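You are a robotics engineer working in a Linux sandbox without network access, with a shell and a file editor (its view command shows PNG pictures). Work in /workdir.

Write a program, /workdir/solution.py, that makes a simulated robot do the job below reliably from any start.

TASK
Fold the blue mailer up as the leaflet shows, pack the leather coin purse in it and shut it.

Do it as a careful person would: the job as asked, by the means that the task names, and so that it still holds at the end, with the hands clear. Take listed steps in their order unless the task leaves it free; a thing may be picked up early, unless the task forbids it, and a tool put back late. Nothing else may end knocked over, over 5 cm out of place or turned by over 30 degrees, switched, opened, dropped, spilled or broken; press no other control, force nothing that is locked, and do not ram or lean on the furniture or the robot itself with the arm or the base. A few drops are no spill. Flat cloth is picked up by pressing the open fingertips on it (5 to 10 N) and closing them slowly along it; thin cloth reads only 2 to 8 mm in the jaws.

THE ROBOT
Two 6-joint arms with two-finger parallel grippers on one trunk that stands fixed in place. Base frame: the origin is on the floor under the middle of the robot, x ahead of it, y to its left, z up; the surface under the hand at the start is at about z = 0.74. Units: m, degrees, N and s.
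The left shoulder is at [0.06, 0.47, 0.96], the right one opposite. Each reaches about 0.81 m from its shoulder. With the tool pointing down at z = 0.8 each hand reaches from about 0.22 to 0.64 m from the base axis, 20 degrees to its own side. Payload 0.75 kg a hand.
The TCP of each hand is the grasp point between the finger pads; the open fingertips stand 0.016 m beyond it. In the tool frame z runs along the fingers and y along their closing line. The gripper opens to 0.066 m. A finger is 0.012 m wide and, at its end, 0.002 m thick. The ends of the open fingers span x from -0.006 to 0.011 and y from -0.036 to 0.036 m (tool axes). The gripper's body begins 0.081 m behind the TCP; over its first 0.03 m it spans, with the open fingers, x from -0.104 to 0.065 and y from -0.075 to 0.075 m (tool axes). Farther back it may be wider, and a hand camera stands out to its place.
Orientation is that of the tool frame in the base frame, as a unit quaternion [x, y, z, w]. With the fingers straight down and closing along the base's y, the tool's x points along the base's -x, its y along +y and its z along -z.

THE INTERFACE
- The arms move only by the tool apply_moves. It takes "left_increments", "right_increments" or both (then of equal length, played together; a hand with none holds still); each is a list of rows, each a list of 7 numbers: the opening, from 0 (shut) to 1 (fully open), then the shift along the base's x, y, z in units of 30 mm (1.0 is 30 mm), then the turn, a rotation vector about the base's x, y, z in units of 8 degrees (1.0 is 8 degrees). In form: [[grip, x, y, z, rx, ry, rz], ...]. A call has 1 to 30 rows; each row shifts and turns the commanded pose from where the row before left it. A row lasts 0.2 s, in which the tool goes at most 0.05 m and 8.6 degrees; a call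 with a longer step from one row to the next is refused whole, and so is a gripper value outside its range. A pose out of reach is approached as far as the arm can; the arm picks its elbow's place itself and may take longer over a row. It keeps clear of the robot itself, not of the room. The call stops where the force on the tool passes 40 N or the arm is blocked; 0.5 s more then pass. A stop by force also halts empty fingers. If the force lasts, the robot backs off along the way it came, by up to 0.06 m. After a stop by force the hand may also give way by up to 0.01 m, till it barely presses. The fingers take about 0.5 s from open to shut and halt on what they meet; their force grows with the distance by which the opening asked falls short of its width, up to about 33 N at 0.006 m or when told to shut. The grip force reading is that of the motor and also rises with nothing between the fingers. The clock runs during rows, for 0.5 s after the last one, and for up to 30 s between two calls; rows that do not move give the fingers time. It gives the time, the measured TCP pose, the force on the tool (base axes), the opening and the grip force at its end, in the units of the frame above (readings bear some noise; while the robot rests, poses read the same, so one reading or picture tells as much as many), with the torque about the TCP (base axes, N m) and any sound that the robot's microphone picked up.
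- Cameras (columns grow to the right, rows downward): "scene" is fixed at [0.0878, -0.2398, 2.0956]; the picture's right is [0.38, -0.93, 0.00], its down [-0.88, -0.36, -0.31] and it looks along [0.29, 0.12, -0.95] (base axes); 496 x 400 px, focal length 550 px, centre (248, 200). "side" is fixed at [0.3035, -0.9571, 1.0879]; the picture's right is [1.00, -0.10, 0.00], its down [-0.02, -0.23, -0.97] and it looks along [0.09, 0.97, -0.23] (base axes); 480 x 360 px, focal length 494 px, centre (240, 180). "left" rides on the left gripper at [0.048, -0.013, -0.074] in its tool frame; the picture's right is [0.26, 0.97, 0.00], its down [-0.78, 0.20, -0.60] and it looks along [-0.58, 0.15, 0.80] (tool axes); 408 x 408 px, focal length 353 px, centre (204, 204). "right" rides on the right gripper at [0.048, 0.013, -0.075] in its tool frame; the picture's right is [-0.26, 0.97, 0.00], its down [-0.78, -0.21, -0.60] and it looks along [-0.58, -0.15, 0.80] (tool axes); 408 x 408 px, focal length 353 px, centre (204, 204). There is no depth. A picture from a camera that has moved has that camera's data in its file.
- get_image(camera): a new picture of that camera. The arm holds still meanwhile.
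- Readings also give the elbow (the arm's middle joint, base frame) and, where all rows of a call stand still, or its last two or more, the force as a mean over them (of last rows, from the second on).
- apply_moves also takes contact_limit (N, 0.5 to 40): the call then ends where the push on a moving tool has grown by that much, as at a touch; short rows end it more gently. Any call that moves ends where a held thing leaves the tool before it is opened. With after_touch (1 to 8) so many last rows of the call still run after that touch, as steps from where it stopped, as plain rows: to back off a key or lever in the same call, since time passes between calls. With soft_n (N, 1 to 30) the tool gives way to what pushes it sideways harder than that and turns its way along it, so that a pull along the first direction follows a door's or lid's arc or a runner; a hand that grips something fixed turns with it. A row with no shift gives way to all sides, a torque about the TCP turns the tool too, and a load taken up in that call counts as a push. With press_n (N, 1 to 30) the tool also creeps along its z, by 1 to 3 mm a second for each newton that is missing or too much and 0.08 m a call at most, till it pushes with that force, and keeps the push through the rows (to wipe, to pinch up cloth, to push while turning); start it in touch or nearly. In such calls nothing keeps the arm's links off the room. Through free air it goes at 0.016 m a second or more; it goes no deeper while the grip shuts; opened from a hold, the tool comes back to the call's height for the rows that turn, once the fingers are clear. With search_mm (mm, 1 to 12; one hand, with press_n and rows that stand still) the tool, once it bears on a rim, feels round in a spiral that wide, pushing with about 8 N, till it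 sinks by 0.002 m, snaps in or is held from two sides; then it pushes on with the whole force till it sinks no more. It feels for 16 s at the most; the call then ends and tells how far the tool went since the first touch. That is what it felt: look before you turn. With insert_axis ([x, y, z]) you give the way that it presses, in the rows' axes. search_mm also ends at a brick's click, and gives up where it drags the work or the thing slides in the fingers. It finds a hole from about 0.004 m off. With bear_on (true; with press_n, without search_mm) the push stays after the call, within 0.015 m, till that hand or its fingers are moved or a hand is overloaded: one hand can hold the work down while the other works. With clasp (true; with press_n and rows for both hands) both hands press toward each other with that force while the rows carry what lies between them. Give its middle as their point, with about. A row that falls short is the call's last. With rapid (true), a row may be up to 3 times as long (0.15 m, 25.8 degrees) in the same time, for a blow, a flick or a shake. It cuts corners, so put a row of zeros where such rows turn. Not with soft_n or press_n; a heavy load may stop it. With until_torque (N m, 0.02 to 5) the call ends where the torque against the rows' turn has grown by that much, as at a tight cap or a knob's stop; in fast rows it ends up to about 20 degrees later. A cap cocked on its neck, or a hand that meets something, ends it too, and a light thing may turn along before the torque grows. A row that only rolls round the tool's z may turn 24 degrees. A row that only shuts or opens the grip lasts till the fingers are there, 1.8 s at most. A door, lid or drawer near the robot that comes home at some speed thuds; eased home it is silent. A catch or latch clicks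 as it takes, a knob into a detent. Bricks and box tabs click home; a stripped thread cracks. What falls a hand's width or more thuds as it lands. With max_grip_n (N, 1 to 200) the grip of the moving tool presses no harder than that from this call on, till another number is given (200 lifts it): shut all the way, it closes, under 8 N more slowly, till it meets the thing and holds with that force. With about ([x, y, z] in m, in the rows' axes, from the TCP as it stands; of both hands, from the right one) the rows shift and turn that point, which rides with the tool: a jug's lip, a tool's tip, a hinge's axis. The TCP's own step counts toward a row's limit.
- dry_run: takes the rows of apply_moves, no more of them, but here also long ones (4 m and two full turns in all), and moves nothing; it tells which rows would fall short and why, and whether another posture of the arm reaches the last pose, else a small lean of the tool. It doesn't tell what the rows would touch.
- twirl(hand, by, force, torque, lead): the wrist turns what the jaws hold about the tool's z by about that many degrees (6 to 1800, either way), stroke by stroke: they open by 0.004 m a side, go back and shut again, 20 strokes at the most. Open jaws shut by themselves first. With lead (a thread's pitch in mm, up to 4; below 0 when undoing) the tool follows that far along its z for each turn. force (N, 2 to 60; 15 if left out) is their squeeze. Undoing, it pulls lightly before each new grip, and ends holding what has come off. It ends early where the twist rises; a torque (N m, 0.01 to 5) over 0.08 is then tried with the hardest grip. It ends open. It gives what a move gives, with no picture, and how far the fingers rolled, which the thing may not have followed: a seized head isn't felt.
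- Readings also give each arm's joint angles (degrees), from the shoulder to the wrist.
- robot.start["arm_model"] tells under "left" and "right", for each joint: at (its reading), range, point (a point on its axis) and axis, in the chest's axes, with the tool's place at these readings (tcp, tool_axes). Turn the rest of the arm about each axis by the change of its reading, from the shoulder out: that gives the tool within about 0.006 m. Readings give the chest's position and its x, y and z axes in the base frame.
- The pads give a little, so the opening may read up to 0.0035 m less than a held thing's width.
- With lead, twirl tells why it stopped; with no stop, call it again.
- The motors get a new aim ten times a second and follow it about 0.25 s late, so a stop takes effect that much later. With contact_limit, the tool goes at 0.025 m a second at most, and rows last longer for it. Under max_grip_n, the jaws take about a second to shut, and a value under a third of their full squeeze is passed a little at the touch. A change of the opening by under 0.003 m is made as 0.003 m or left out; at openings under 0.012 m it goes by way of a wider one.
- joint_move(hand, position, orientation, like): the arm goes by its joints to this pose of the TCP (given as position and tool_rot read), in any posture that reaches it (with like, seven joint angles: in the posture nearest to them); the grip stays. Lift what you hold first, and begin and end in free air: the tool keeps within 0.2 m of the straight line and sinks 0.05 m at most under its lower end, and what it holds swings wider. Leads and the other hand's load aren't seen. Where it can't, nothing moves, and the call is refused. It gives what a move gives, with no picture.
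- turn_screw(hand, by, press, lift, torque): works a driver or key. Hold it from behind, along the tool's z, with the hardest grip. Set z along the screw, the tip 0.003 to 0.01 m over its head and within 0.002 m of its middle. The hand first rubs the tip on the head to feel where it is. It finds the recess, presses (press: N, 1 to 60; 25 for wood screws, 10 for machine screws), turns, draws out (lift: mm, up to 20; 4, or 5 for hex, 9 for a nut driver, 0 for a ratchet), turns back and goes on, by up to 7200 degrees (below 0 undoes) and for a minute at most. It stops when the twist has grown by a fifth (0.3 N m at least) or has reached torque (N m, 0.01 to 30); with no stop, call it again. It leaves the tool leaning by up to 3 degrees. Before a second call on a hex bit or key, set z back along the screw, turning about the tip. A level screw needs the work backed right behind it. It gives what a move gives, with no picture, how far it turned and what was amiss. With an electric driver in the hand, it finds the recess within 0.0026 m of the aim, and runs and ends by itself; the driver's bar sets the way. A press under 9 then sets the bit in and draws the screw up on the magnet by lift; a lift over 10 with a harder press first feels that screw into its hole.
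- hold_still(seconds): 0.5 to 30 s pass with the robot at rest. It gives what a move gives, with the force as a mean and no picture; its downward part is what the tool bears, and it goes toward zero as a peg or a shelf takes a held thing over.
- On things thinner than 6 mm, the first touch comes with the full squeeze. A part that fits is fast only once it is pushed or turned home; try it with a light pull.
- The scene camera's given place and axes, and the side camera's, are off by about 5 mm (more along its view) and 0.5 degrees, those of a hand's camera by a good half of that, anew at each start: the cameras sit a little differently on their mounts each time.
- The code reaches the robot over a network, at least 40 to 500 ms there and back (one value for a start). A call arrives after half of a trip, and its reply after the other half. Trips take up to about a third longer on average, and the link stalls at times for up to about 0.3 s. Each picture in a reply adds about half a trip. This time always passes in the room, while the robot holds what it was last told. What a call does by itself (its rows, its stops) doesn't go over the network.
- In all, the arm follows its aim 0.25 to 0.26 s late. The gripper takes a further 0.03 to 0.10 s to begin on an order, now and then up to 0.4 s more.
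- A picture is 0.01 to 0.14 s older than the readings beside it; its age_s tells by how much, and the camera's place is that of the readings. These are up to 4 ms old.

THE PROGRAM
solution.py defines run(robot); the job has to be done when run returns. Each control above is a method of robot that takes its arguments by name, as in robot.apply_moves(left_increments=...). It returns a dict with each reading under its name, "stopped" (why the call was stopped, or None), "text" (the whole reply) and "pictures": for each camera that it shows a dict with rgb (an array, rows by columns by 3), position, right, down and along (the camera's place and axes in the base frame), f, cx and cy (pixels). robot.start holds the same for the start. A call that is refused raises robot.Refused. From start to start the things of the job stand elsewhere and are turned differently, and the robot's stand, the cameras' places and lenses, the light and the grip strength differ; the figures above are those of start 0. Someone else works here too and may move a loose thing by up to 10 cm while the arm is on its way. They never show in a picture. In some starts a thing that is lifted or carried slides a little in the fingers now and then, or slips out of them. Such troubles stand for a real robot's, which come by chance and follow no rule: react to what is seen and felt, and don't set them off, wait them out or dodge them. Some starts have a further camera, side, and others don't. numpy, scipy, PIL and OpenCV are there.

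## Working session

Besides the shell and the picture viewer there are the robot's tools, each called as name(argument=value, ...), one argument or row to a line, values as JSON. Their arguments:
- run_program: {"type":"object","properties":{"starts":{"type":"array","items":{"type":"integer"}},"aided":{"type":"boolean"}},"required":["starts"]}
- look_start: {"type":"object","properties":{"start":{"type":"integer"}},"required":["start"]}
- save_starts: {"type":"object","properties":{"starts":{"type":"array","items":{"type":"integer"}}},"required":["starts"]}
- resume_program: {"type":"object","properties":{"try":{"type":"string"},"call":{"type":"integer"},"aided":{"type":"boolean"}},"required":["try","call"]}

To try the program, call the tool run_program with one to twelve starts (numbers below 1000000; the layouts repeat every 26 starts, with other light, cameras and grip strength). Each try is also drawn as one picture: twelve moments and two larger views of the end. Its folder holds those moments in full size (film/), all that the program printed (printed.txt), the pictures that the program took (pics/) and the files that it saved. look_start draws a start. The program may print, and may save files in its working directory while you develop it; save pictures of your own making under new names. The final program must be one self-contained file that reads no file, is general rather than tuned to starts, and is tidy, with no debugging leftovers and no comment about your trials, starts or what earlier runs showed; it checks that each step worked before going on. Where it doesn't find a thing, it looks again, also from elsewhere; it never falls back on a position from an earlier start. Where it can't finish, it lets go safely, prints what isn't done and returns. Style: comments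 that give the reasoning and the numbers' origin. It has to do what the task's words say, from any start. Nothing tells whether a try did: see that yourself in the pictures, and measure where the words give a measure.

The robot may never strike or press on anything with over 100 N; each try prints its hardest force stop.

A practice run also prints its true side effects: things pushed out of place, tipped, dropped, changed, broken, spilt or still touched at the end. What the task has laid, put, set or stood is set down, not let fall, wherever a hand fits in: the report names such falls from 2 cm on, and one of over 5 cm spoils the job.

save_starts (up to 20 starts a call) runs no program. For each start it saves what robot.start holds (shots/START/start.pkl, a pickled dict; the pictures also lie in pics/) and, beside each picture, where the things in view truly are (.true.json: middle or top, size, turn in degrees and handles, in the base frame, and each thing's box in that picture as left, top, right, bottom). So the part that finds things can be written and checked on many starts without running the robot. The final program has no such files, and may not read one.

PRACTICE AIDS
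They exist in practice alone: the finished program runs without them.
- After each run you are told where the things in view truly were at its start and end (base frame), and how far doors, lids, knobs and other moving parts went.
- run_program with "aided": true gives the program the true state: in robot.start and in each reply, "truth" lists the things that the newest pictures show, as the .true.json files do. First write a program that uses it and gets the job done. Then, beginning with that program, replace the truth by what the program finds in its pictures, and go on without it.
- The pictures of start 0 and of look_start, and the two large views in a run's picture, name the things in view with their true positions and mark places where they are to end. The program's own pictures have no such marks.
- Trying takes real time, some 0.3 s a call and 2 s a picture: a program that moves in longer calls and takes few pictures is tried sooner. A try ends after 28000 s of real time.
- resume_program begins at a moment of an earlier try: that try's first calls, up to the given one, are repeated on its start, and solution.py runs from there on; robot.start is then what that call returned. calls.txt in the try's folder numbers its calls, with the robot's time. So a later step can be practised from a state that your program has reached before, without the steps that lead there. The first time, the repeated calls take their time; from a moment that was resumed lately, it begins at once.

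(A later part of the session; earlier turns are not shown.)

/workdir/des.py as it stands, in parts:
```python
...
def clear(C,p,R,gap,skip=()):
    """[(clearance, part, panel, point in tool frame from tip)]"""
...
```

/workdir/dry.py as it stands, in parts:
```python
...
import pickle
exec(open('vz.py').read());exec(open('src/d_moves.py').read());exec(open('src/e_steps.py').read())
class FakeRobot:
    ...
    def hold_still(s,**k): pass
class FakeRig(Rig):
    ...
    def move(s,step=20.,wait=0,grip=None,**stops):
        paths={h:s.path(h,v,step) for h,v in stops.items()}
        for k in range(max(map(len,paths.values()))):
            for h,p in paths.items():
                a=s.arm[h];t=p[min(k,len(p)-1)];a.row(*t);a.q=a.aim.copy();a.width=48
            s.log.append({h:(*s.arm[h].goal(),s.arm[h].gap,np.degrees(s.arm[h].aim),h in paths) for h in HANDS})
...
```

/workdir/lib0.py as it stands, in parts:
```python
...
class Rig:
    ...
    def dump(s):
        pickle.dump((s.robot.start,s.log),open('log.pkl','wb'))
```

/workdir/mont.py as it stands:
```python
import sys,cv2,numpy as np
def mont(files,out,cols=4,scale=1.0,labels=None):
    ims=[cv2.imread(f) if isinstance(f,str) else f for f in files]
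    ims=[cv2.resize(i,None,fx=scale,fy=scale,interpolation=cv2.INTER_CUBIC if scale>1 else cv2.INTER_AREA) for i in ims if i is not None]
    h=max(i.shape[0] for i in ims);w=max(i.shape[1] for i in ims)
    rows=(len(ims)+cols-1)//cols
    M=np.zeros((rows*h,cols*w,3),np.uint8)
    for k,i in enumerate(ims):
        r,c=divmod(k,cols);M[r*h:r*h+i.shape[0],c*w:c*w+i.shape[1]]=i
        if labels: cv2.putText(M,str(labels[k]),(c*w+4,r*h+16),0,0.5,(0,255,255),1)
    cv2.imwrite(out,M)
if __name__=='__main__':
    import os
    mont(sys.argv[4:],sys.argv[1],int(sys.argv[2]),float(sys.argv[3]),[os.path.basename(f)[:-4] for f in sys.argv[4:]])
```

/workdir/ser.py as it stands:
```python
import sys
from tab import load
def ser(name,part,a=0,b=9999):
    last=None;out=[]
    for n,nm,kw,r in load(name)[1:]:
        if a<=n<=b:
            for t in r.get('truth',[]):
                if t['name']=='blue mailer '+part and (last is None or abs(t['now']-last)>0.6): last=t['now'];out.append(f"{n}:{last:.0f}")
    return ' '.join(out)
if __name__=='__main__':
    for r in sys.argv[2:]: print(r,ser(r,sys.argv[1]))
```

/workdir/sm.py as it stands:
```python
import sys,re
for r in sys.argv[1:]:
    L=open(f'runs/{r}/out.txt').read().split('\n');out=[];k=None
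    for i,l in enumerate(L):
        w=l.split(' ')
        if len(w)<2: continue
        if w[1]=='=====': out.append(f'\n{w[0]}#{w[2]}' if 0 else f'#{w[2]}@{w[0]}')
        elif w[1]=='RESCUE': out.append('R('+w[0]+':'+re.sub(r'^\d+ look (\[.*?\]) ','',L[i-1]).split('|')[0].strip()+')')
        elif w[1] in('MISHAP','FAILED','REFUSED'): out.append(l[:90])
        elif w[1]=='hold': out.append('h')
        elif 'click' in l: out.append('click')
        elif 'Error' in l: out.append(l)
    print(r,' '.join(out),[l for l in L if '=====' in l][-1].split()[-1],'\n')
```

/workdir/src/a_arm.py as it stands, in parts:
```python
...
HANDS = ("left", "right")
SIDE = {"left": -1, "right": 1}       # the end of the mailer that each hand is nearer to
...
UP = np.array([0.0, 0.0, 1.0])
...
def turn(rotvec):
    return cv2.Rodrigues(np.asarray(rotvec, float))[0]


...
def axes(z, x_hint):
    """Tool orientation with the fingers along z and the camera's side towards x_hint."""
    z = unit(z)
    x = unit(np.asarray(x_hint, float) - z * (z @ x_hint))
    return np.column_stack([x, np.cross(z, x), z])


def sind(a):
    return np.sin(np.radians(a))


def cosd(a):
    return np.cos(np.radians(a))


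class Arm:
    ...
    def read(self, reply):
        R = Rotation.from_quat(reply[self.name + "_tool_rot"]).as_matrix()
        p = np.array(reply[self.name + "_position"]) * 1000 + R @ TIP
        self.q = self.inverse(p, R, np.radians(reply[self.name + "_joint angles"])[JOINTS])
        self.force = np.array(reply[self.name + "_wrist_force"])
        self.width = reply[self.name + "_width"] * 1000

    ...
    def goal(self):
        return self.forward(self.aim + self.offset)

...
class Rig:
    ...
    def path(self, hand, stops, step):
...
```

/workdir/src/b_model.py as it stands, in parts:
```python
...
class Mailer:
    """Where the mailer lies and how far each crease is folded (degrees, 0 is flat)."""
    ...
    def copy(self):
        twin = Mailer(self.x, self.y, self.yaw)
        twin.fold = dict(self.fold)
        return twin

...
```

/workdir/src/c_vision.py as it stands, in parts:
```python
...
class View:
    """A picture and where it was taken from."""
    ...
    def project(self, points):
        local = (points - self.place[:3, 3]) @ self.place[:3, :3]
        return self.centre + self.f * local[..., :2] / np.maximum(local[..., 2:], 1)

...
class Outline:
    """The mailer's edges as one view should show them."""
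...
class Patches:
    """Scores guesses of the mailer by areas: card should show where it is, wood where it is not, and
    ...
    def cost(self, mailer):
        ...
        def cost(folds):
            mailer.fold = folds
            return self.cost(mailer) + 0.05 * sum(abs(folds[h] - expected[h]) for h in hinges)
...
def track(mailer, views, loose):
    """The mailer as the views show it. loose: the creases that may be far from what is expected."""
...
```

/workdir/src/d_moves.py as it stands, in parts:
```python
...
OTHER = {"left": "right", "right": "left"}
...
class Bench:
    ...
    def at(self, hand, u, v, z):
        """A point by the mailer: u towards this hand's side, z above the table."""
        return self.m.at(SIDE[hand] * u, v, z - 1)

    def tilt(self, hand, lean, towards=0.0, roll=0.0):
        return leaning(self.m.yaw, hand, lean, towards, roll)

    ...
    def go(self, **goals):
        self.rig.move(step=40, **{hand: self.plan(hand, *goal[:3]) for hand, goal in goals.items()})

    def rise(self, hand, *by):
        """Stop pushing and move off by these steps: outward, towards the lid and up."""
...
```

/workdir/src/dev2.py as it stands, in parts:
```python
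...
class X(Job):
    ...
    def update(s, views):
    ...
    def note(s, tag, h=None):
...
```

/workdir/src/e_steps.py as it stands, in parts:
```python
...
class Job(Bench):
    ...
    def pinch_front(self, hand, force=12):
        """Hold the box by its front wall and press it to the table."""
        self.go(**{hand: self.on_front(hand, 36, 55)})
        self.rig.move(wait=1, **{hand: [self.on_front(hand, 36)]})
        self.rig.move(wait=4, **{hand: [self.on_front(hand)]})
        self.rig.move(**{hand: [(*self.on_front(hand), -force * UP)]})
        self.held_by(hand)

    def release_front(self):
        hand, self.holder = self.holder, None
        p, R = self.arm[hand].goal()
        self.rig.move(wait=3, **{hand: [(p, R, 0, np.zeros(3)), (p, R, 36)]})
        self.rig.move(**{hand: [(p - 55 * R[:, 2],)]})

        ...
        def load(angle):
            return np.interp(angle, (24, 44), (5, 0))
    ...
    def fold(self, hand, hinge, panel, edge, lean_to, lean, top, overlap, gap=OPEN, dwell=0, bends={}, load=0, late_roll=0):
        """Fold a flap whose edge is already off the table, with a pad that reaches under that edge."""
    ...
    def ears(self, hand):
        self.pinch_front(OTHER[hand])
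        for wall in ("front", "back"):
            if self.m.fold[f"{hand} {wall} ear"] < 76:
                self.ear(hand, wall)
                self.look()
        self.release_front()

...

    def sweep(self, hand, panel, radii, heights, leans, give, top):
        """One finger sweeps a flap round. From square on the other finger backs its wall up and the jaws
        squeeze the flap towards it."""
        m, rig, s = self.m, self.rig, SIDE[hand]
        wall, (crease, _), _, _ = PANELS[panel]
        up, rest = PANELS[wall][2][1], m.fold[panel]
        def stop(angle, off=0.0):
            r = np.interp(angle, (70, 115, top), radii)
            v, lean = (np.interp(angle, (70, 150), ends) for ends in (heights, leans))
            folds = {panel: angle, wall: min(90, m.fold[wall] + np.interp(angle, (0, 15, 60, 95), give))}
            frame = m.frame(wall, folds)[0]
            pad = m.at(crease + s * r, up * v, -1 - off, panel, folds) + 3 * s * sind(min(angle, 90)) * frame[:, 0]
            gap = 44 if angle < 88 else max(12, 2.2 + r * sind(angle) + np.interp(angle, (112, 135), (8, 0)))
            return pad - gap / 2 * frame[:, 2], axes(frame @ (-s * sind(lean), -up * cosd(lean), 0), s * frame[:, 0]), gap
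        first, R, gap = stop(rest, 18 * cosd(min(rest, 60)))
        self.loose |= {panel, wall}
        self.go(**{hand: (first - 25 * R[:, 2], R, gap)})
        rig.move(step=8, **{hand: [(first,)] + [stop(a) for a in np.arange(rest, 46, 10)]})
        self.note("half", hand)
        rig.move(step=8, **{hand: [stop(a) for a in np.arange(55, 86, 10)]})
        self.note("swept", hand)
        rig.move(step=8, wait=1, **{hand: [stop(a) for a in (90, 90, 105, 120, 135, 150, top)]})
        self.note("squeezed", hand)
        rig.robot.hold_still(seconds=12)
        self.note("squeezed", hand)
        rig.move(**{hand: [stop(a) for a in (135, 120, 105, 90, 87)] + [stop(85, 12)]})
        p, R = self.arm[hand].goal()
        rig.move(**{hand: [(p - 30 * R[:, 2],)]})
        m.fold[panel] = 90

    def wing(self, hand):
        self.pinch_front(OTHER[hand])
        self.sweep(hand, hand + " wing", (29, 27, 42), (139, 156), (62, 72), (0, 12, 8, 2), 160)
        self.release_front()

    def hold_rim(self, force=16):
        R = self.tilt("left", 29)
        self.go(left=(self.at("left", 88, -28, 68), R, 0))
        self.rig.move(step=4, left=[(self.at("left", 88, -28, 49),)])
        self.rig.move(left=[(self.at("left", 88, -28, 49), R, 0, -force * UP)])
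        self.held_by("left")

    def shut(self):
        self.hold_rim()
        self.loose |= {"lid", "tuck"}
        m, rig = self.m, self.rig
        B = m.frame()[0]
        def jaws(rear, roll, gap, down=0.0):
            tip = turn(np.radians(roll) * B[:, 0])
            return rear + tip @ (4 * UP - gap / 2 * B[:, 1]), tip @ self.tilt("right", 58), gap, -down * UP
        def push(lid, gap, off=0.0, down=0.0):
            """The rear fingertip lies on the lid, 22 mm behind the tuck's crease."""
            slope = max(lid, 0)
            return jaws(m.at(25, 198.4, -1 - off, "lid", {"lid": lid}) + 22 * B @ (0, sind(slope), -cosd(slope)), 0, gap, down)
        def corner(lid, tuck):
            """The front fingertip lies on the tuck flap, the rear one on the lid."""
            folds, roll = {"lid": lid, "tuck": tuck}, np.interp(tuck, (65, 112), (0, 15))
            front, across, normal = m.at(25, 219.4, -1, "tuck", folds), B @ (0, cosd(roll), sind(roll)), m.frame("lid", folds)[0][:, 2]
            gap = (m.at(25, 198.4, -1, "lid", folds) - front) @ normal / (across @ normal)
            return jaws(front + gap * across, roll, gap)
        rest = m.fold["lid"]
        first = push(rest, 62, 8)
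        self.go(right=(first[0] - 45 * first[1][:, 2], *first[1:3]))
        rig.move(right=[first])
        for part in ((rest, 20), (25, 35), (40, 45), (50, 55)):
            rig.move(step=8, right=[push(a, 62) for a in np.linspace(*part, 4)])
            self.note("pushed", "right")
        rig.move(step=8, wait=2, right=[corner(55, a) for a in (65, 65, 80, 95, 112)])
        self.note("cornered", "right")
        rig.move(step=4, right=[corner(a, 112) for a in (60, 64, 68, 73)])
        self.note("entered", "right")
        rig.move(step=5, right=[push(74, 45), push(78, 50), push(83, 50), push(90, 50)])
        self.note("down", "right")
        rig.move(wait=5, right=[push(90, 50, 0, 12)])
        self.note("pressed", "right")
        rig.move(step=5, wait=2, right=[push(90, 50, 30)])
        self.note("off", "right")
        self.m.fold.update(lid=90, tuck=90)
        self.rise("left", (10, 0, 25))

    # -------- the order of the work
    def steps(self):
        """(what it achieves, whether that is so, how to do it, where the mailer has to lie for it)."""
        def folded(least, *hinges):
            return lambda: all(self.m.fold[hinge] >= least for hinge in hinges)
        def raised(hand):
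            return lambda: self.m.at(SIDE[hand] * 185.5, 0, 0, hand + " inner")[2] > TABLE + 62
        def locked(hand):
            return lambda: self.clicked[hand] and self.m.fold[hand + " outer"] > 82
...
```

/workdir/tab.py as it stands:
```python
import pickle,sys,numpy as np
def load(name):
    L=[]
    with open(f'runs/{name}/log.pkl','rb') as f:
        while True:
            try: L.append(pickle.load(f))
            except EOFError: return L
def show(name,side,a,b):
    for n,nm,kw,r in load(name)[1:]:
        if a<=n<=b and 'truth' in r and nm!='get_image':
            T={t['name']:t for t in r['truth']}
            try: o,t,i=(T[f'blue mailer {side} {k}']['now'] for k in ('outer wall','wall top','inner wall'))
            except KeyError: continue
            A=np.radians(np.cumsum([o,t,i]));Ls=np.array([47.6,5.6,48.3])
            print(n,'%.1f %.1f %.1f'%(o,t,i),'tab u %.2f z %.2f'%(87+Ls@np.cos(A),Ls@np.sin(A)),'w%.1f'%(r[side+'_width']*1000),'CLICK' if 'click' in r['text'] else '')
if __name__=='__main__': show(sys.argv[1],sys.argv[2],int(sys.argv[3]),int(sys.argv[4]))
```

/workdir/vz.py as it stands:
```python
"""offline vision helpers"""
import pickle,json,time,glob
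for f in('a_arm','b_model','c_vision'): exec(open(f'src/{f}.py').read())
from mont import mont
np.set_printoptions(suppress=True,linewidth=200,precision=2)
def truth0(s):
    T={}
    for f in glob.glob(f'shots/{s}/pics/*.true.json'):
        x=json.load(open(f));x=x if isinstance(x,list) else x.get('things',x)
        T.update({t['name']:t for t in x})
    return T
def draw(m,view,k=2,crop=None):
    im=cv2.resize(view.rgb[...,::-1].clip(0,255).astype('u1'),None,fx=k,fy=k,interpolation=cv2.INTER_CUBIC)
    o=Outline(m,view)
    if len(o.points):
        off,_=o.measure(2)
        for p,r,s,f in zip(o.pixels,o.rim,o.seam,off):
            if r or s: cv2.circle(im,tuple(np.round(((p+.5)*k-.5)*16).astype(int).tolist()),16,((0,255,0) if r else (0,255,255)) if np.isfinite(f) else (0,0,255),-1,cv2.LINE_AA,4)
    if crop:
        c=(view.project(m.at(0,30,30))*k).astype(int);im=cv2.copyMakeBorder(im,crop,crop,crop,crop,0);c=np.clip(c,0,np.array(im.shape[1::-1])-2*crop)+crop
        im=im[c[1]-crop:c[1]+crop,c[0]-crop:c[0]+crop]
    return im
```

```bash
cd /workdir && sed -n '/^563 pushed/,$p' runs/062_start0/out.txt | sed -E 's/ [0-9.]+s$//; s/at \[[^]]*\] //' | grep -v " hold "| cut -c1-120 | head -14; for r in 5 18; do grep -E " (cornered|entered|down r.*lid|pressed r.*lid|off) " runs/062_start$r/out.txt | sed -E 's/at \[[^]]*\] //'| cut -c1-110; done; python3 ser.py "right lid wing" 062_start0 062_start5 062_start18;python3 ser.py "left lid wing" 062_start0 062_start5 062_start18; python3 ser.py "back wall" 062_start0 062_start5 062_start18 | cut -c1-200
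```

```text
563 pushed r err [-0.7 -0.1  0.2] F [-7. 12. -7.] w61.6  | 407 -3 -89.4 1
564 pushed r err [-1.3  0.8 -1.6] F [-1.  4.  5.] w61.6  | 407 -3 -89.6 1
565 pushed r err [ 0.   0.8 -0.8] F [-1.  4.  4.] w61.6 lid=56 RO=89? | 407 -3 -89.6 
566 cornered r err [-1.5 -1.7  1.2] F [-6.  7. -6.] w28.1 back=89? lid=59 tuck=104 | 407 -3 -89.3 
567 entered r err [-2.8 -4.6  3.1] F [  8. -13.  11.] w41.6 lid=74 tuck=89 | 409 -2 -88.5 
568 down r err [-2.8  1.4  5.3] F [ 6. -7. 10.] w50.6 back=91? lid=85 tuck=62 | 409 -2 -88.5 
569 pressed r err [-1.8 -0.6  2.1] F [ 3. -2. 16.] w50.8 lid=87 tuck=44 | 409 -2 -88.5 
570 off r err [-0.5 -0.4  0.3] F [-7.  7. -7.] w50.6 lid=68 tuck=62 | 409 -2 -88.5 
575 look [ 0.3  0.9 -0. ] RFE-4 | lid=53?
580 look [0.7 0.8 0. ] RFE-4 | 
583 pushed r err [ 0.6 -1.1 -1.9] F [  7. -11.   3.] w61.6  | 407 -4 -88.6 
584 pushed r err [0.2 0.2 0.6] F [-7. 12. -5.] w61.6  | 407 -4 -88.6 
585 pushed r err [-0.2  0.1 -1.7] F [-1.  3.  3.] w61.6  | 407 -4 -88.6 
586 pushed r err [-0.4 -0.  -0.9] F [-2.  4.  4.] w61.6 lid=56 | 408 -4 -88.6 
73 ===== 1 the lid off the table t=135
488 cornered r err [-3.6 -1.   2.9] F [-6.  8. -5.] w27.6 lid=52 tuck=111 | 394 11 -88.2 
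489 entered r err [-3.5 -3.5  3.3] F [  6. -10.   7.] w39.2 lid=68 tuck=106 | 394 11 -88.2 
492 off r err [ 0.4 -2.3 -3.3] F [-4.  6. -9.] w50.4  | 393 11 -88.0 
85 ===== 1 the lid off the table t=170
542 cornered r err [-2.4 -2.7  3.7] F [-7.  8. -6.] w27.1 lid=52 tuck=109 | 393 11 -88.3 
543 entered r err [-3.9 -3.2  2.1] F [ 5. -9.  8.] w40.3 lid=70 tuck=106 | 393 11 -88.2 
546 off r err [-0.1 -1.5 -0.7] F [-6.  5. -7.] w50.5  | 393 11 -88.2 
062_start0 3:0 357:-13 358:-14 359:-1 375:23 376:73 377:159 379:66 380:77 388:86 389:87 409:159 411:69 412:77 427:89 428:160 430:96 502:111 503:96
062_start5 1:0 370:-12 372:-1 388:23 389:75 390:159 392:95 409:101 410:100 411:95 445:100 446:95 451:94
062_start18 1:0 386:-13 387:-14 388:-1 404:25 405:77 406:158 408:77 424:83 425:159 427:96 499:103 500:96 505:89
062_start0 1:0 79:4 80:1 86:4 88:2 133:1 134:0 445:21 446:58 447:27 449:29 450:27 464:45 465:81 466:159 468:68 469:77 484:84 485:158 487:96
062_start5 1:0 92:4 93:1 99:5 101:2 144:1 147:0 407:25 408:49 409:23 411:26 412:22 426:47 427:77 428:157 429:158 430:94
062_start18 3:0 105:4 106:1 112:5 114:1 159:1 160:0 442:24 443:46 444:23 446:25 447:21 461:47 462:84 463:158 464:159 465:68 466:70 481:85 482:159 484:90
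062_start0 1:-0 79:23 80:3 85:4 86:60 87:61 88:31 89:29 90:28 101:29 105:87 115:82 131:80 132:73 133:76 134:81 136:80 177:79 198:90 199:82 200:79 201:78 228:89 229:83 231:82 270:81 303:82 304:83 305:8
062_start5 1:-0 92:23 93:4 97:2 98:4 99:60 100:61 101:30 102:29 103:28 114:29 118:87 128:82 145:77 146:82 147:83 148:82 172:81 197:80 211:90 212:86 213:84 214:81 227:80 241:90 242:87 243:84 244:82 257
062_start18 1:-0 105:22 106:4 110:3 111:5 112:60 113:61 114:28 116:28 127:28 131:86 141:82 157:81 158:75 159:80 160:82 161:81 185:80 208:80 216:79 224:90 225:81 226:81 227:80 254:89 255:82 296:81 322:
```

```bash
cd /workdir && cat t10.py; sed -n '1,/^class Patches/p' src/c_vision.py
```

```text
exec(open('vz.py').read())
import pickle
L=[]
with open('runs/060_start3/looks.pkl','rb') as f:
    while True:
        try: L.append(pickle.load(f))
        except EOFError: break
log={}
with open('runs/060_start3/log.pkl','rb') as f:
    pickle.load(f)
    while True:
        try: n,nm,kw,r=pickle.load(f);log[n]=r
        except EOFError: break
k=L[2];m=Mailer(0,0,0);m.__dict__.update(k['truth']);out=[]
for cam,n,place in k['views'][1:]:
    v=View(log[n]['pictures'][cam],np.eye(4));v.place=place;s=SIDE[cam]
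    U,V=np.meshgrid(np.arange(60,200,.25),np.arange(60,-60,-.25));R,t=m.frame()
    P=np.stack([s*U,V,U*0+1],-1)@R.T+t
    im=cv2.remap(np.asarray(log[n]['pictures'][cam]['rgb']),v.project(P).astype(np.float32),None,cv2.INTER_CUBIC)[...,::-1].copy()
    for vv in range(-50,51,10): cv2.putText(im,str(vv),(530,int((60-vv)*4)+4),0,.35,(0,255,255))
    out.append(im)
cv2.imwrite('v/tab.png',np.hstack(out))


# ---------------------------------------------------------------- seeing
NAMES = list(PANELS)
LEAST = {"lid": -60, "tuck": -30, "left wing": -30, "right wing": -30}     # the table stops the others
FINGERTIP = np.array([(-10.8, 35.4, -13.1), (-0.5, 32.5, 15.3), (9.4, 32.8, 16.0), (13.0, 45.6, -6.2)])   # outline, tool frame
PURSE = block((-50, 50), (-23, 23), (4, 22))     # its bulk without the rounded edges


def rigid(R, t):
    return np.vstack([np.column_stack([R, t]), (0, 0, 0, 1)])


def nudge(change, about):
    """The rigid motion for a shift (mm) and a turn (degrees) about a point."""
    R = turn(np.radians(change[3:]))
    return rigid(R, change[:3] + about - R @ about)


class View:
    """A picture and where it was taken from."""

    def __init__(self, picture, correction):
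        R = Rotation.from_matrix(np.column_stack([picture[k] for k in ("right", "down", "along")])).as_matrix()
        self.given = rigid(R, np.array(picture["position"]) * 1000)
        self.place = correction @ self.given
        self.f, self.centre = picture["f"], np.array([picture["cx"], picture["cy"]]) - 0.5
        self.rgb = cv2.GaussianBlur(np.asarray(picture["rgb"], np.float32), (0, 0), 0.6)
        red, green, blue = cv2.split(self.rgb)
        self.blue, self.shade = blue - red, np.log(green + blue + 20)
        tint = self.blue / (blue + red + 20)
        # With the colour cast taken out, the tint is -0.17 on the wood, -0.31 on the purse and 0.34 on the
        # card. The robot is grey: where a pixel is neither card nor wood, nothing is concluded from it.
        wood = (tint < -0.05) & (red > 70)
        self.tint = tint - (np.clip(np.median(tint[wood]) + 0.17, -0.07, 0.07) if wood.mean() > 0.05 else 0)
        self.card = (self.tint > 0.24).astype(np.float32) - (self.tint < -0.085)
        hue = (red - green) / np.maximum(red - blue, 1)      # 0.55 on the purse; yellow is 0.1, red 0.8
        orange = (self.tint < -0.245) & (np.abs(hue - 0.53) < 0.18) & (red > 50)
        self.orange = np.where(orange, 1, -0.5 * np.abs(self.card)).astype(np.float32)

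    def project(self, points):
        local = (points - self.place[:3, 3]) @ self.place[:3, :3]
        return self.centre + self.f * local[..., :2] / np.maximum(local[..., 2:], 1)

    def rays(self, pixels):
        flat = (pixels - self.centre) / self.f
        return flat @ self.place[:3, :2].T + self.place[:3, 2]

    def sample(self, channel, pixels):
        return cv2.remap(channel, pixels.astype(np.float32), None, cv2.INTER_LINEAR)

    def ground(self, channel, xs, ys, z=TABLE):
        """A channel as seen on a level plane: rows run along x, columns along y."""
        return self.sample(channel, self.project(block(ys, xs, [z])[:, [1, 0, 2]].reshape(len(xs), len(ys), 3)))


def paint(image, polygons, value):
    for polygon in polygons:
        cv2.fillPoly(image, [np.round(np.clip(polygon, -2000, 2000) * 16).astype(np.int32)], value, shift=4)
    return image


def locate(view, evidence, shape, near, reach, yaws, cell):
    """Slide and turn a shape over the table till it covers the most evidence.

    shape(yaw) gives its polygons about its own origin. Returns x, y, yaw and the share that agrees."""
    eye = view.place[:3, 3]
    def cast(polygon):
        points = polygon + (*near, TABLE)
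        return (eye + (points - eye) * ((eye[2] - TABLE) / np.maximum(eye[2] - points[:, 2:], 30)))[:, :2] - near
    shadows = {yaw: [cast(polygon) / cell for polygon in shape(yaw)] for yaw in yaws}
    corners = np.vstack([polygon for shadow in shadows.values() for polygon in shadow])
    low, high, steps = np.floor(corners.min(0)).astype(int) - 1, np.ceil(corners.max(0)).astype(int) + 2, int(reach / cell)
    seen = view.ground(evidence, *(near[k] + cell * np.arange(low[k] - steps, high[k] + steps) for k in (0, 1)))
    best = (-np.inf,)
    for yaw, shadow in shadows.items():
        template = paint(np.zeros(high - low, np.float32), [(polygon - low)[:, ::-1] for polygon in shadow], 1)
        _, score, _, (column, row) = cv2.minMaxLoc(cv2.matchTemplate(seen, template, cv2.TM_CCORR))
        best = max(best, (score, near[0] + (row - steps) * cell, near[1] + (column - steps) * cell, yaw, score / template.sum()))
    return best[1:]


def mailer_shape(mailer):
    def shape(yaw):
        m = Mailer(0, 0, yaw)
        m.fold = mailer.fold
        return [polygon - TABLE * UP for polygon in m.polygons()]
    return shape


def purse_shape(yaw):
    corners = PURSE @ turn(UP * np.radians(yaw)).T
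    return [corners[list(face)] for face in ((0, 2, 6, 4), (1, 3, 7, 5), (0, 1, 3, 2), (4, 5, 7, 6), (0, 1, 5, 4), (2, 3, 7, 6))]


def make_edges():
    """Points on all outlines: panel number, flat position and the direction out of the panel."""
    rows = []
    for number, panel in enumerate(NAMES):
        corners = np.array(PANELS[panel][3], np.float32)
        sense = np.sign(cv2.contourArea(corners, True))
        for a, b in zip(corners, np.roll(corners, -1, 0)):
            n, (du, dv) = int(np.linalg.norm(b - a) / 4.5), unit(b - a)
            rows += [(number, *(a + (b - a) * (k + 0.5) / n), 0, sense * dv, -sense * du, 0) for k in range(n if n > 1 else 0)]
    rows = np.array(rows)
    return rows[:, 0].astype(int), rows[:, 1:4], rows[:, 4:]


EDGE_PANEL, EDGE_POINT, EDGE_OUT = make_edges()
CHART_CORNER = np.array([-195, -105])
CHART = np.full((704, 780), -1, np.int16)        # which panel lies where on the blank, two cells to a mm
for _number, _panel in enumerate(NAMES):
    paint(CHART, [2 * (np.array(PANELS[_panel][3]) - CHART_CORNER)], _number)


def ancestors(panel):
    return [panel] + ancestors(PANELS[panel][0]) if panel != "base" else []


def depth_on(number, R, t, eye, rays):
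    """How far along each ray a panel is met (infinite for a miss), and which of its faces is seen."""
    origin, rays = (eye - t) @ R, rays @ R
    face = np.sign(origin[2])
    depth = (face - origin[2]) / (rays[:, 2] + 1e-9)
    cells = np.clip(2 * (origin[:2] + depth[:, None] * rays[:, :2] - CHART_CORNER) + 0.5, 0, (779, 703)).astype(int)
    return np.where((CHART[cells[:, 1], cells[:, 0]] == number) & (depth > 0), depth, np.inf), face


class Outline:
    """The mailer's edges as one view should show them."""

    def __init__(self, mailer, view):
        Rs, ts = (np.array(part) for part in zip(*mailer.frames().values()))
        eye = view.place[:3, 3]
        face = np.sign(((eye - ts) * Rs[:, :, 2]).sum(1))
        def first_hit(rays):
            depth = np.array([depth_on(number, R, t, eye, rays)[0] for number, (R, t) in enumerate(zip(Rs, ts))])
            return depth.argmin(0), depth.min(0)
        R = Rs[EDGE_PANEL]
        points = np.einsum("nij,nj->ni", R, EDGE_POINT + face[EDGE_PANEL, None] * UP) + ts[EDGE_PANEL]
        outward = np.einsum("nij,nj->ni", R, EDGE_OUT)
        pixels = view.project(points)
        normals = (view.project(points + np.cross(outward, R[:, :, 2])) - pixels)[:, ::-1] * (1, -1)
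        normals *= np.sign(((view.project(points + outward) - pixels) * normals).sum(1, keepdims=True))
        normals /= np.linalg.norm(normals, axis=1, keepdims=True) + 1e-9
        depth = (points - eye) @ view.place[:3, 2]
        keep = (first_hit(view.rays(pixels))[1] > depth - 3) & (np.abs(pixels - view.centre) < view.centre - 4).all(1)
        points, pixels, normals, depth, self.panel = (a[keep] for a in (points, pixels, normals, depth, EDGE_PANEL))
        (inner, inner_depth), (outer, outer_depth), (_, far_depth) = (first_hit(view.rays(pixels + k * normals)) for k in (-2.5, 2.5, 5))
        self.rim = np.isfinite(inner_depth) & np.isinf(outer_depth) & np.isinf(far_depth)
        angled = (Rs[inner, :, 2] * Rs[outer, :, 2]).sum(1) * face[inner] * face[outer] < cosd(30)
        self.seam = np.isfinite(inner_depth + outer_depth) & (angled | (outer_depth > depth + 15))
        self.view, self.points, self.pixels, self.normals, self.depth = view, points, pixels, normals, depth

    def measure(self, reach):
        """How many pixels outward of each point the picture shows an edge (NaN for none), and how strong."""
        view, steps = self.view, np.arange(-reach - 3, reach + 3.1, 0.5)
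        lines = self.pixels[:, None] + steps[:, None] * self.normals[:, None]
        card, blue, shade = (view.sample(channel, lines) for channel in (view.card, view.blue, view.shade))
        fall = np.maximum(blue[:, :-2] - blue[:, 2:], 0) / 25
        step = np.abs(shade[:, :-2] - shade[:, 2:]) / 0.06
        slope = np.where(self.rim[:, None], fall, step)
        expected = (card[:, :-12] > 0.5) & np.where(self.rim[:, None], card[:, 12:] < -0.5, self.seam[:, None] & (card[:, 12:] > 0.5))
        score = np.minimum(slope[:, 5:-5], 3) * expected * (1 - 0.4 * np.abs(steps[6:-6]) / reach) + 0.01 * slope[:, 5:-5] * expected
        around = score.argmax(1)[:, None] + np.arange(1, 10)
        weights = np.take_along_axis(slope, around, 1) ** 2 + 1e-9
        offset = (weights * steps[around + 1]).sum(1) / weights.sum(1)
        strength = score.max(1)
        return np.where(strength > 0.45, offset, np.nan), strength

    def sensitivity(self):
        """Pixels outward per mm that a point moves in the room."""
        view = self.view
        across = self.normals @ view.place[:3, :2].T * view.f
        return (across - ((self.pixels - view.centre) * self.normals).sum(1)[:, None] * view.place[:3, 2]) / self.depth[:, None]


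def fit(mailer, views, doubts, view_doubt, reaches, pose_doubt=(10, 10, 4)):
    """Move the mailer, its creases and, a little, each view till the edges agree (Gauss-Newton).

    doubts: the standard deviation of each crease's angle beforehand; view_doubt: that of a view, as mm
    and degrees about the mailer. Returns the information matrix and each view's count of edges that fit."""
    hinges, n = list(doubts), 3 + len(doubts)
    prior = np.r_[pose_doubt, list(doubts.values()), np.tile(np.repeat(view_doubt, 3), len(views))] ** -2.0
    swings = np.array([[hinge in ancestors(panel) for hinge in hinges] for panel in NAMES])
    total = np.zeros(len(prior))
    for reach in reaches:
        frames, middle = mailer.frames(), mailer.at(0, 0, 0)
        rows, offsets, spreads, owner = [], [], [], []
        for k, view in enumerate(views):
            outline = Outline(mailer, view)
            if not len(outline.points):
                continue
            offset, _ = outline.measure(reach)
            g = outline.sensitivity()
            moment = np.radians(np.cross(outline.points - middle, g))
            J = np.zeros((len(g), len(prior)))
            J[:, :2], J[:, 2] = g[:, :2], moment[:, 2]
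            for column, hinge in enumerate(hinges):
                (R, t), (_, crease, away, _) = frames[hinge], PANELS[hinge]
                arm = outline.points - (t + R @ (*crease, 0))
                J[:, 3 + column] = swings[outline.panel, column] * np.radians(np.cross(arm, g) @ (R @ (away[1], -away[0], 0)))
            J[:, n + 6 * k:n + 6 * k + 6] = -np.hstack([g, moment])
            found = np.isfinite(offset)
            rows.append(J[found])
            offsets.append(offset[found])
            # Neighbouring points share their errors, so each counts for less than its own noise says.
            spreads.append(np.where(outline.rim, 1.2, 3.0)[found])
            owner.append(np.full(found.sum(), k))
        if not rows:
            return np.diag(prior), np.zeros(len(views), int)
        J, offset, spread, owner = np.vstack(rows), *map(np.concatenate, (offsets, spreads, owner))
        change, scale = np.zeros(len(prior)), max(0.7, reach / 4)
        for width in (3, 1.5, 1, 1):
            weight = 1 / (1 + ((offset - J @ change) / (width * scale)) ** 2) / spread ** 2
            information = J.T @ (J * weight[:, None]) + np.diag(prior)
            change = np.linalg.solve(information, J.T @ (weight * offset) - prior * total)
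        total += change
        mailer.x, mailer.y, mailer.yaw = np.array([mailer.x, mailer.y, mailer.yaw]) + change[:3]
        for hinge, by in zip(hinges, change[3:]):
            mailer.fold[hinge] += by
        for k, view in enumerate(views):
            view.place = nudge(change[n + 6 * k:n + 6 * k + 6], middle) @ view.place
    return information, np.bincount(owner[np.abs(offset - J @ change) < 1], minlength=len(views))


class Patches:
```

```bash
cd /workdir
python3 - <<'E'
s=open('src/e_steps.py').read()
a=s.index("    def sweep(self, hand, panel");b=s.index("    def hold_rim(self")
s=s[:a]+'''    def wing(self, hand):
        """As with an ear, one finger sweeps the wing round, and the jaws then squeeze it towards the lid."""
        m, rig, s, panel = self.m, self.rig, SIDE[hand], hand + " wing"
        self.pinch_front(OTHER[hand])
        m = self.m
        def stop(angle, off=0.0, gap=None):
            radius = np.interp(angle, (70, 115, 160), (30, 27, 42))
            v, lean = (np.interp(angle, (70, 150), ends) for ends in ((142, 156), (62, 72)))
            # The lid is soft: it gives way by up to 15 degrees while the wing is pushed.
            folds = {panel: angle, "lid": m.fold["lid"] + np.interp(angle, (0, 15, 60, 95, 120), (0, 15, 14, 5, 2))}
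            frame = m.frame("lid", folds)[0]
            pad = m.at(s * (77.1 + radius), v, -1, panel, folds) + 3 * s * sind(min(angle, 90)) * frame[:, 0] + off * frame[:, 2]
            gap = gap or (44 if angle < 88 else max(12, 2.2 + radius * sind(angle) + np.interp(angle, (112, 135), (8, 0))))
            return pad - gap / 2 * frame[:, 2], axes(frame @ (-s * sind(lean), -cosd(lean), 0), s * frame[:, 0]), gap
        rest = m.fold[panel]
        first, R, gap = stop(rest, -18 - 0.8 * np.interp(rest, (0, 15, 60), (0, 15, 0)))
        self.loose |= {panel, "lid"}
        self.go(**{hand: (first - 25 * R[:, 2], R, gap)})
        rig.move(step=8, **{hand: [(first,)] + [stop(a) for a in np.arange(rest, 46, 10)]})
        self.note("half", hand)
        rig.move(step=8, **{hand: [stop(a) for a in np.arange(55, 86, 10)]})
        self.note("swept", hand)
        rig.move(step=8, wait=1, **{hand: [stop(a) for a in (90, 90, 105, 120, 135, 150, 160)]})
        self.note("squeezed", hand)
        rig.robot.hold_still(seconds=12)
        # A pad that draws back over the wing would drag it open like a pawl, so it first lifts clear.
        rig.move(step=5, wait=2, **{hand: [stop(160, off, off + 16 + off / 4) for off in (10, 20, 30, 40)]})
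        self.note("lifted", hand)
        p, R = self.arm[hand].goal()
        rig.move(**{hand: [(p - 75 * R[:, 2],)]})
        m.fold[panel] = 93
        self.release_front()

'''+s[b:]
s=s.replace('''        m, rig, s, panel = self.m, self.rig, SIDE[hand], hand + " wing"
        self.pinch_front(OTHER[hand])
        m = self.m
''','''        self.pinch_front(OTHER[hand])
        m, rig, s, panel = self.m, self.rig, SIDE[hand], hand + " wing"
''')
a=s.index("    def shut(self):");b=s.index("    # -------- the order of the work")
s=s[:a]+'''    def shut(self):
        """Push the lid over, bend the tuck flap in between the fingers, lead it behind the front wall, press."""
        self.hold_rim()
        self.loose |= {"lid", "tuck"}
        m, rig = self.m, self.rig
        B = m.frame()[0]
        def jaws(rear, roll, gap, push):
            tip = turn(np.radians(roll) * B[:, 0])
            return rear + tip @ (4 * UP - gap / 2 * B[:, 1]), tip @ self.tilt("right", 58), gap, B @ push
        def on_lid(lid, gap, off=0.0, down=0.0):
            """The rear fingertip lies on the lid, 22 mm behind the tuck's crease."""
            slope = max(lid, 0)
            return jaws(m.at(25, 198.4, -1 - off, "lid", {"lid": lid}) + 22 * B @ (0, sind(slope), -cosd(slope)), 0, gap, (0, 0, -down))
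        def on_corner(lid, tuck, reach=21):
            """The front fingertip lies on the tuck flap, the rear one on the lid. The flap takes 5 N."""
            folds, roll = {"lid": lid, "tuck": tuck}, np.interp(tuck, (65, 112), (0, 15))
            front, across, normal = m.at(25, 198.4 + reach, -1, "tuck", folds), B @ (0, cosd(roll), sind(roll)), m.frame("lid", folds)[0][:, 2]
            gap = (m.at(25, 198.4, -1, "lid", folds) - front) @ normal / (across @ normal)
            return jaws(front + gap * across, roll, gap, (0, roll / 4, -roll / 8))
        rest = min(m.fold["lid"], 55)
        first = on_lid(rest, 62, 8 + max(0, m.fold["lid"] - 55))
        self.go(right=(first[0] - 45 * first[1][:, 2], *first[1:3]))
        rig.move(right=[first])
        rig.move(step=8, right=[on_lid(a, 62) for a in np.arange(rest, 55.1, 6)])
        self.note("pushed", "right")
        rig.move(step=8, wait=2, right=[on_corner(55, a) for a in (65, 65, 80, 95, 108, 118)])
        self.note("cornered", "right")
        rig.move(step=4, right=[on_corner(a, 118) for a in (59, 62, 65, 68)])
        self.note("entering", "right")
        rig.move(step=4, right=[on_corner(*stop) for stop in ((71, 115, 20), (74, 112, 18), (77, 108, 15), (80, 104, 12))])
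        self.note("entered", "right")
        rig.move(step=5, right=[on_lid(81, 36), on_lid(82, 45), on_lid(85, 50), on_lid(90, 50)])
        self.note("down", "right")
        rig.move(wait=5, right=[on_lid(90, 50, 0, 12)])
        self.note("pressed", "right")
        rig.move(step=5, wait=2, right=[on_lid(90, 50, 30)])
        self.note("off", "right")
        self.m.fold.update(lid=90, tuck=90)
        self.rise("left", (10, 0, 25))

'''+s[b:]
open('src/e_steps.py','w').write(s)
E
python3 t5.py 3 8
cat > ev.py <<'E'
"""tracker evaluation: python3 ev.py [-q] RUN[:a-b] ..."""
exec(open('vz.py').read())
import pickle,sys,time,os
def loads(fn):
    L=[]
    with open(fn,'rb') as f:
        while True:
            try: L.append(pickle.load(f))
            except EOFError: return L
def cases(run):
    fn=f'/tmp/cases_{run}.pkl'
    if not os.path.exists(fn):
        log={r[0]:r[3] for r in loads(f'runs/{run}/log.pkl')[1:]};K=loads(f'runs/{run}/looks.pkl')
        for k in K: k['pics']=[log[n]['pictures'][cam] for cam,n,_ in k['views']];k['n']=k['views'][-1][1]
        pickle.dump(K,open(fn,'wb'))
    return pickle.load(open(fn,'rb'))
def mk(d):
    m=Mailer(0,0,0);m.__dict__.update(d);m.fold=dict(m.fold);return m
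def views(k):
    V=[]
    for (cam,n,place),p in zip(k['views'],k['pics']): v=View(p,np.eye(4));v.place=place.copy();V.append(v)
    return V
ab=lambda n:''.join(w[0] for w in n.split()).upper() if ' ' in n else n
def one(a):
    run,a0,a1=a;out=[];E=[]
    for k in cases(run):
        if not a0<=k['n']<=a1 or not k['truth']: continue
        t=mk(k['truth']);b=mk(k['before']);m,e=track(b,views(k),k['loose'])[:2]
        d={n:m.fold[n]-t.fold[n] for n in m.fold}
        for h in HANDS:
            d[h+' top']=d[h+' inner']=0
            d[h+' edge']=np.linalg.norm(m.at(SIDE[h]*185.5,0,0,h+' inner')-t.at(SIDE[h]*185.5,0,0,h+' inner'))
        E.append([np.hypot(m.x-t.x,m.y-t.y),abs(m.yaw-t.yaw)])
        bad=' '.join(f'{ab(n)}{x:+.0f}'+(f'({t.fold[n]:.0f})' if n in t.fold else '') for n,x in d.items() if abs(x)>LIM)
        if bad or E[-1][0]>3: out.append(f"{k['n']}:{bad}"+(f' xy{E[-1][0]:.0f}' if E[-1][0]>3 else ''))
    return f'{run} n={len(E)} xy,yaw {np.mean(E,0).round(2)} max {np.max(E,0).round(1)} | '+' | '.join(out)
LIM=float(os.environ.get('LIM',6))
if __name__=='__main__':
    from multiprocessing import Pool
    A=[]
    for r in sys.argv[1:]:
        r,*x=r.split(':');A.append((r,*(map(int,x[0].split('-')) if x else (0,9999))))
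    for s in Pool(2).imap(one,A): print(s,flush=True)
E
export OMP_NUM_THREADS=1 OPENBLAS_NUM_THREADS=1; time python3 ev.py 062_start0 062_start5 062_start18 060_start8:0-264 060_start21:0-252 060_start12:0-283 060_start3:0-265 061_start3
```

```text
(drawn)(drawn)3 [367.  77. 367.  77. 417.   0. 417.   0.] [lift: hh12] [back: lw589] [pack: rw589]
8 [257.  40. 285.  40. 410.   0. 355.   0.] [lift: hh14 rplate3] [back: lleaf-9 lplate-3] [fw: lplate0] [earsl: lleaf12 lplate-2] [earsr: rplate-2] [shut: rq46 172]
062_start0 n=56 xy,yaw [0.84 0.18] max [2.3 0.5] | 181:front+27(87) | 196:front+29(89) | 226:front+24(88) | 346:RE+23 | 494:LBE-6(89) | 500:LBE-6(89) | 514:tuck+27(70) LBE-6(89) | 601:RE+6
062_start5 n=43 xy,yaw [1.12 0.09] max [3.2 0.4] | 209:front+31(89) | 239:front+12(89) | 359:RE+27 | 424: xy3 | 457:tuck+62(70)
062_start18 n=47 xy,yaw [0.83 0.1 ] max [2.1 0.4] | 222:front+30(89) | 252:front+31(89) | 347:LE+26 | 453:LW+112(21) | 472:LW+6(70) | 511:tuck+61(70) | 551:LE+8
060_start8 n=23 xy,yaw [0.69 0.11] max [1.2 0.2] | 
060_start21 n=22 xy,yaw [0.64 0.07] max [1.  0.4] | 207:front+28(89) | 237:front+33(88)
060_start12 n=26 xy,yaw [1.   0.08] max [1.4 0.3] | 223:front+28(86) | 238:front+31(88) | 268:front+31(88)
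060_start3 n=22 xy,yaw [0.77 0.1 ] max [1.3 0.2] | 205:front+34(85) | 220:front+27(90) | 250:front+25(89)
061_start3 n=14 xy,yaw [1.12 0.07] max [1.9 0.2] | 355:LO+9(52) LE+8 | 383:LBE+6(82) LO+7(45) | 408:LO+7(46) | 436:LO+8(45)
real	0m52.542s
user	1m40.761s
sys	0m1.006s
```

```bash
cd /workdir && cat vz.py | cut -c1-220 | head -30; cat > ov.py <<'E'
"""python3 ov.py RUN:n ... -> v/ov.png (rows: cases; green truth, red tracked)"""
import sys
src=open('ev.py').read().split("if __name__")[0];exec(src)
rows=[]
for a in sys.argv[1:]:
    run,n=a.split(':');k=[k for k in cases(run) if k['n']==int(n)][0];V=views(k);b=mk(k['before']);m=track(b,V,k['loose'])[0];t=mk(k['truth']) if k['truth'] else b
    P=Patches(b,V);print(a,k['loose'],'cost truth %.0f tracked %.0f before %.0f'%(P.cost(t),P.cost(m),P.cost(b)),' '.join(f'{ab(h)} {b.fold[h]:.0f}/{m.fold[h]:.0f}/{t.fold[h]:.0f}' for h in k['loose']))
    row=[]
    for v,p in zip(V,k['pics']):
        c=v.project(t.at(0,20,50));w=150*v.f/np.linalg.norm(t.at(0,20,50)-v.place[:3,3]);S=400/(2*w)
        M=np.array([[S,0,200-S*c[0]],[0,S,200-S*c[1]]]);im=cv2.warpAffine(np.asarray(p['rgb'])[...,::-1],M,(400,400),flags=cv2.INTER_CUBIC)
        im=(255*(im/255.)**.7).astype(np.uint8)
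        for mm,col in ((t,(0,255,0)),(m,(0,0,255))):
            for q in Outline(mm,v).pixels@M[:,:2].T+M[:,2]: cv2.circle(im,(int(q[0]),int(q[1])),1,col,-1)
        row.append(im)
    rows.append(np.hstack(row+[np.zeros((400,400,3),np.uint8)]*(3-len(row))))
cv2.imwrite('v/ov.png',np.vstack(rows))
E
python3 ov.py 062_start0:181 062_start5:209 062_start5:457 062_start18:453
```

```text
"""offline vision helpers"""
import pickle,json,time,glob
for f in('a_arm','b_model','c_vision'): exec(open(f'src/{f}.py').read())
from mont import mont
np.set_printoptions(suppress=True,linewidth=200,precision=2)
def truth0(s):
    T={}
    for f in glob.glob(f'shots/{s}/pics/*.true.json'):
        x=json.load(open(f));x=x if isinstance(x,list) else x.get('things',x)
        T.update({t['name']:t for t in x})
    return T
def draw(m,view,k=2,crop=None):
    im=cv2.resize(view.rgb[...,::-1].clip(0,255).astype('u1'),None,fx=k,fy=k,interpolation=cv2.INTER_CUBIC)
    o=Outline(m,view)
    if len(o.points):
        off,_=o.measure(2)
        for p,r,s,f in zip(o.pixels,o.rim,o.seam,off):
            if r or s: cv2.circle(im,tuple(np.round(((p+.5)*k-.5)*16).astype(int).tolist()),16,((0,255,0) if r else (0,255,255)) if np.isfinite(f) else (0,0,255),-1,cv2.LINE_AA,4)
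    if crop:
        c=(view.project(m.at(0,30,30))*k).astype(int);im=cv2.copyMakeBorder(im,crop,crop,crop,crop,0);c=np.clip(c,0,np.array(im.shape[1::-1])-2*crop)+crop
        im=im[c[1]-crop:c[1]+crop,c[0]-crop:c[0]+crop]
    return im
062_start0:181 ['front'] cost truth 904 tracked 936 before 1440 front 79/113/87
062_start5:209 ['front', 'left front ear'] cost truth 1019 tracked 956 before 1037 front 90/120/89 LFE 90/89/87
062_start5:457 ['lid', 'tuck'] cost truth 1816 tracked 1631 before 1816 lid -30/-31/-33 tuck 68/131/70
062_start18:453 ['left wing', 'lid'] cost truth 1250 tracked 1332 before 2252 LW 90/133/21 lid 1/11/8
```

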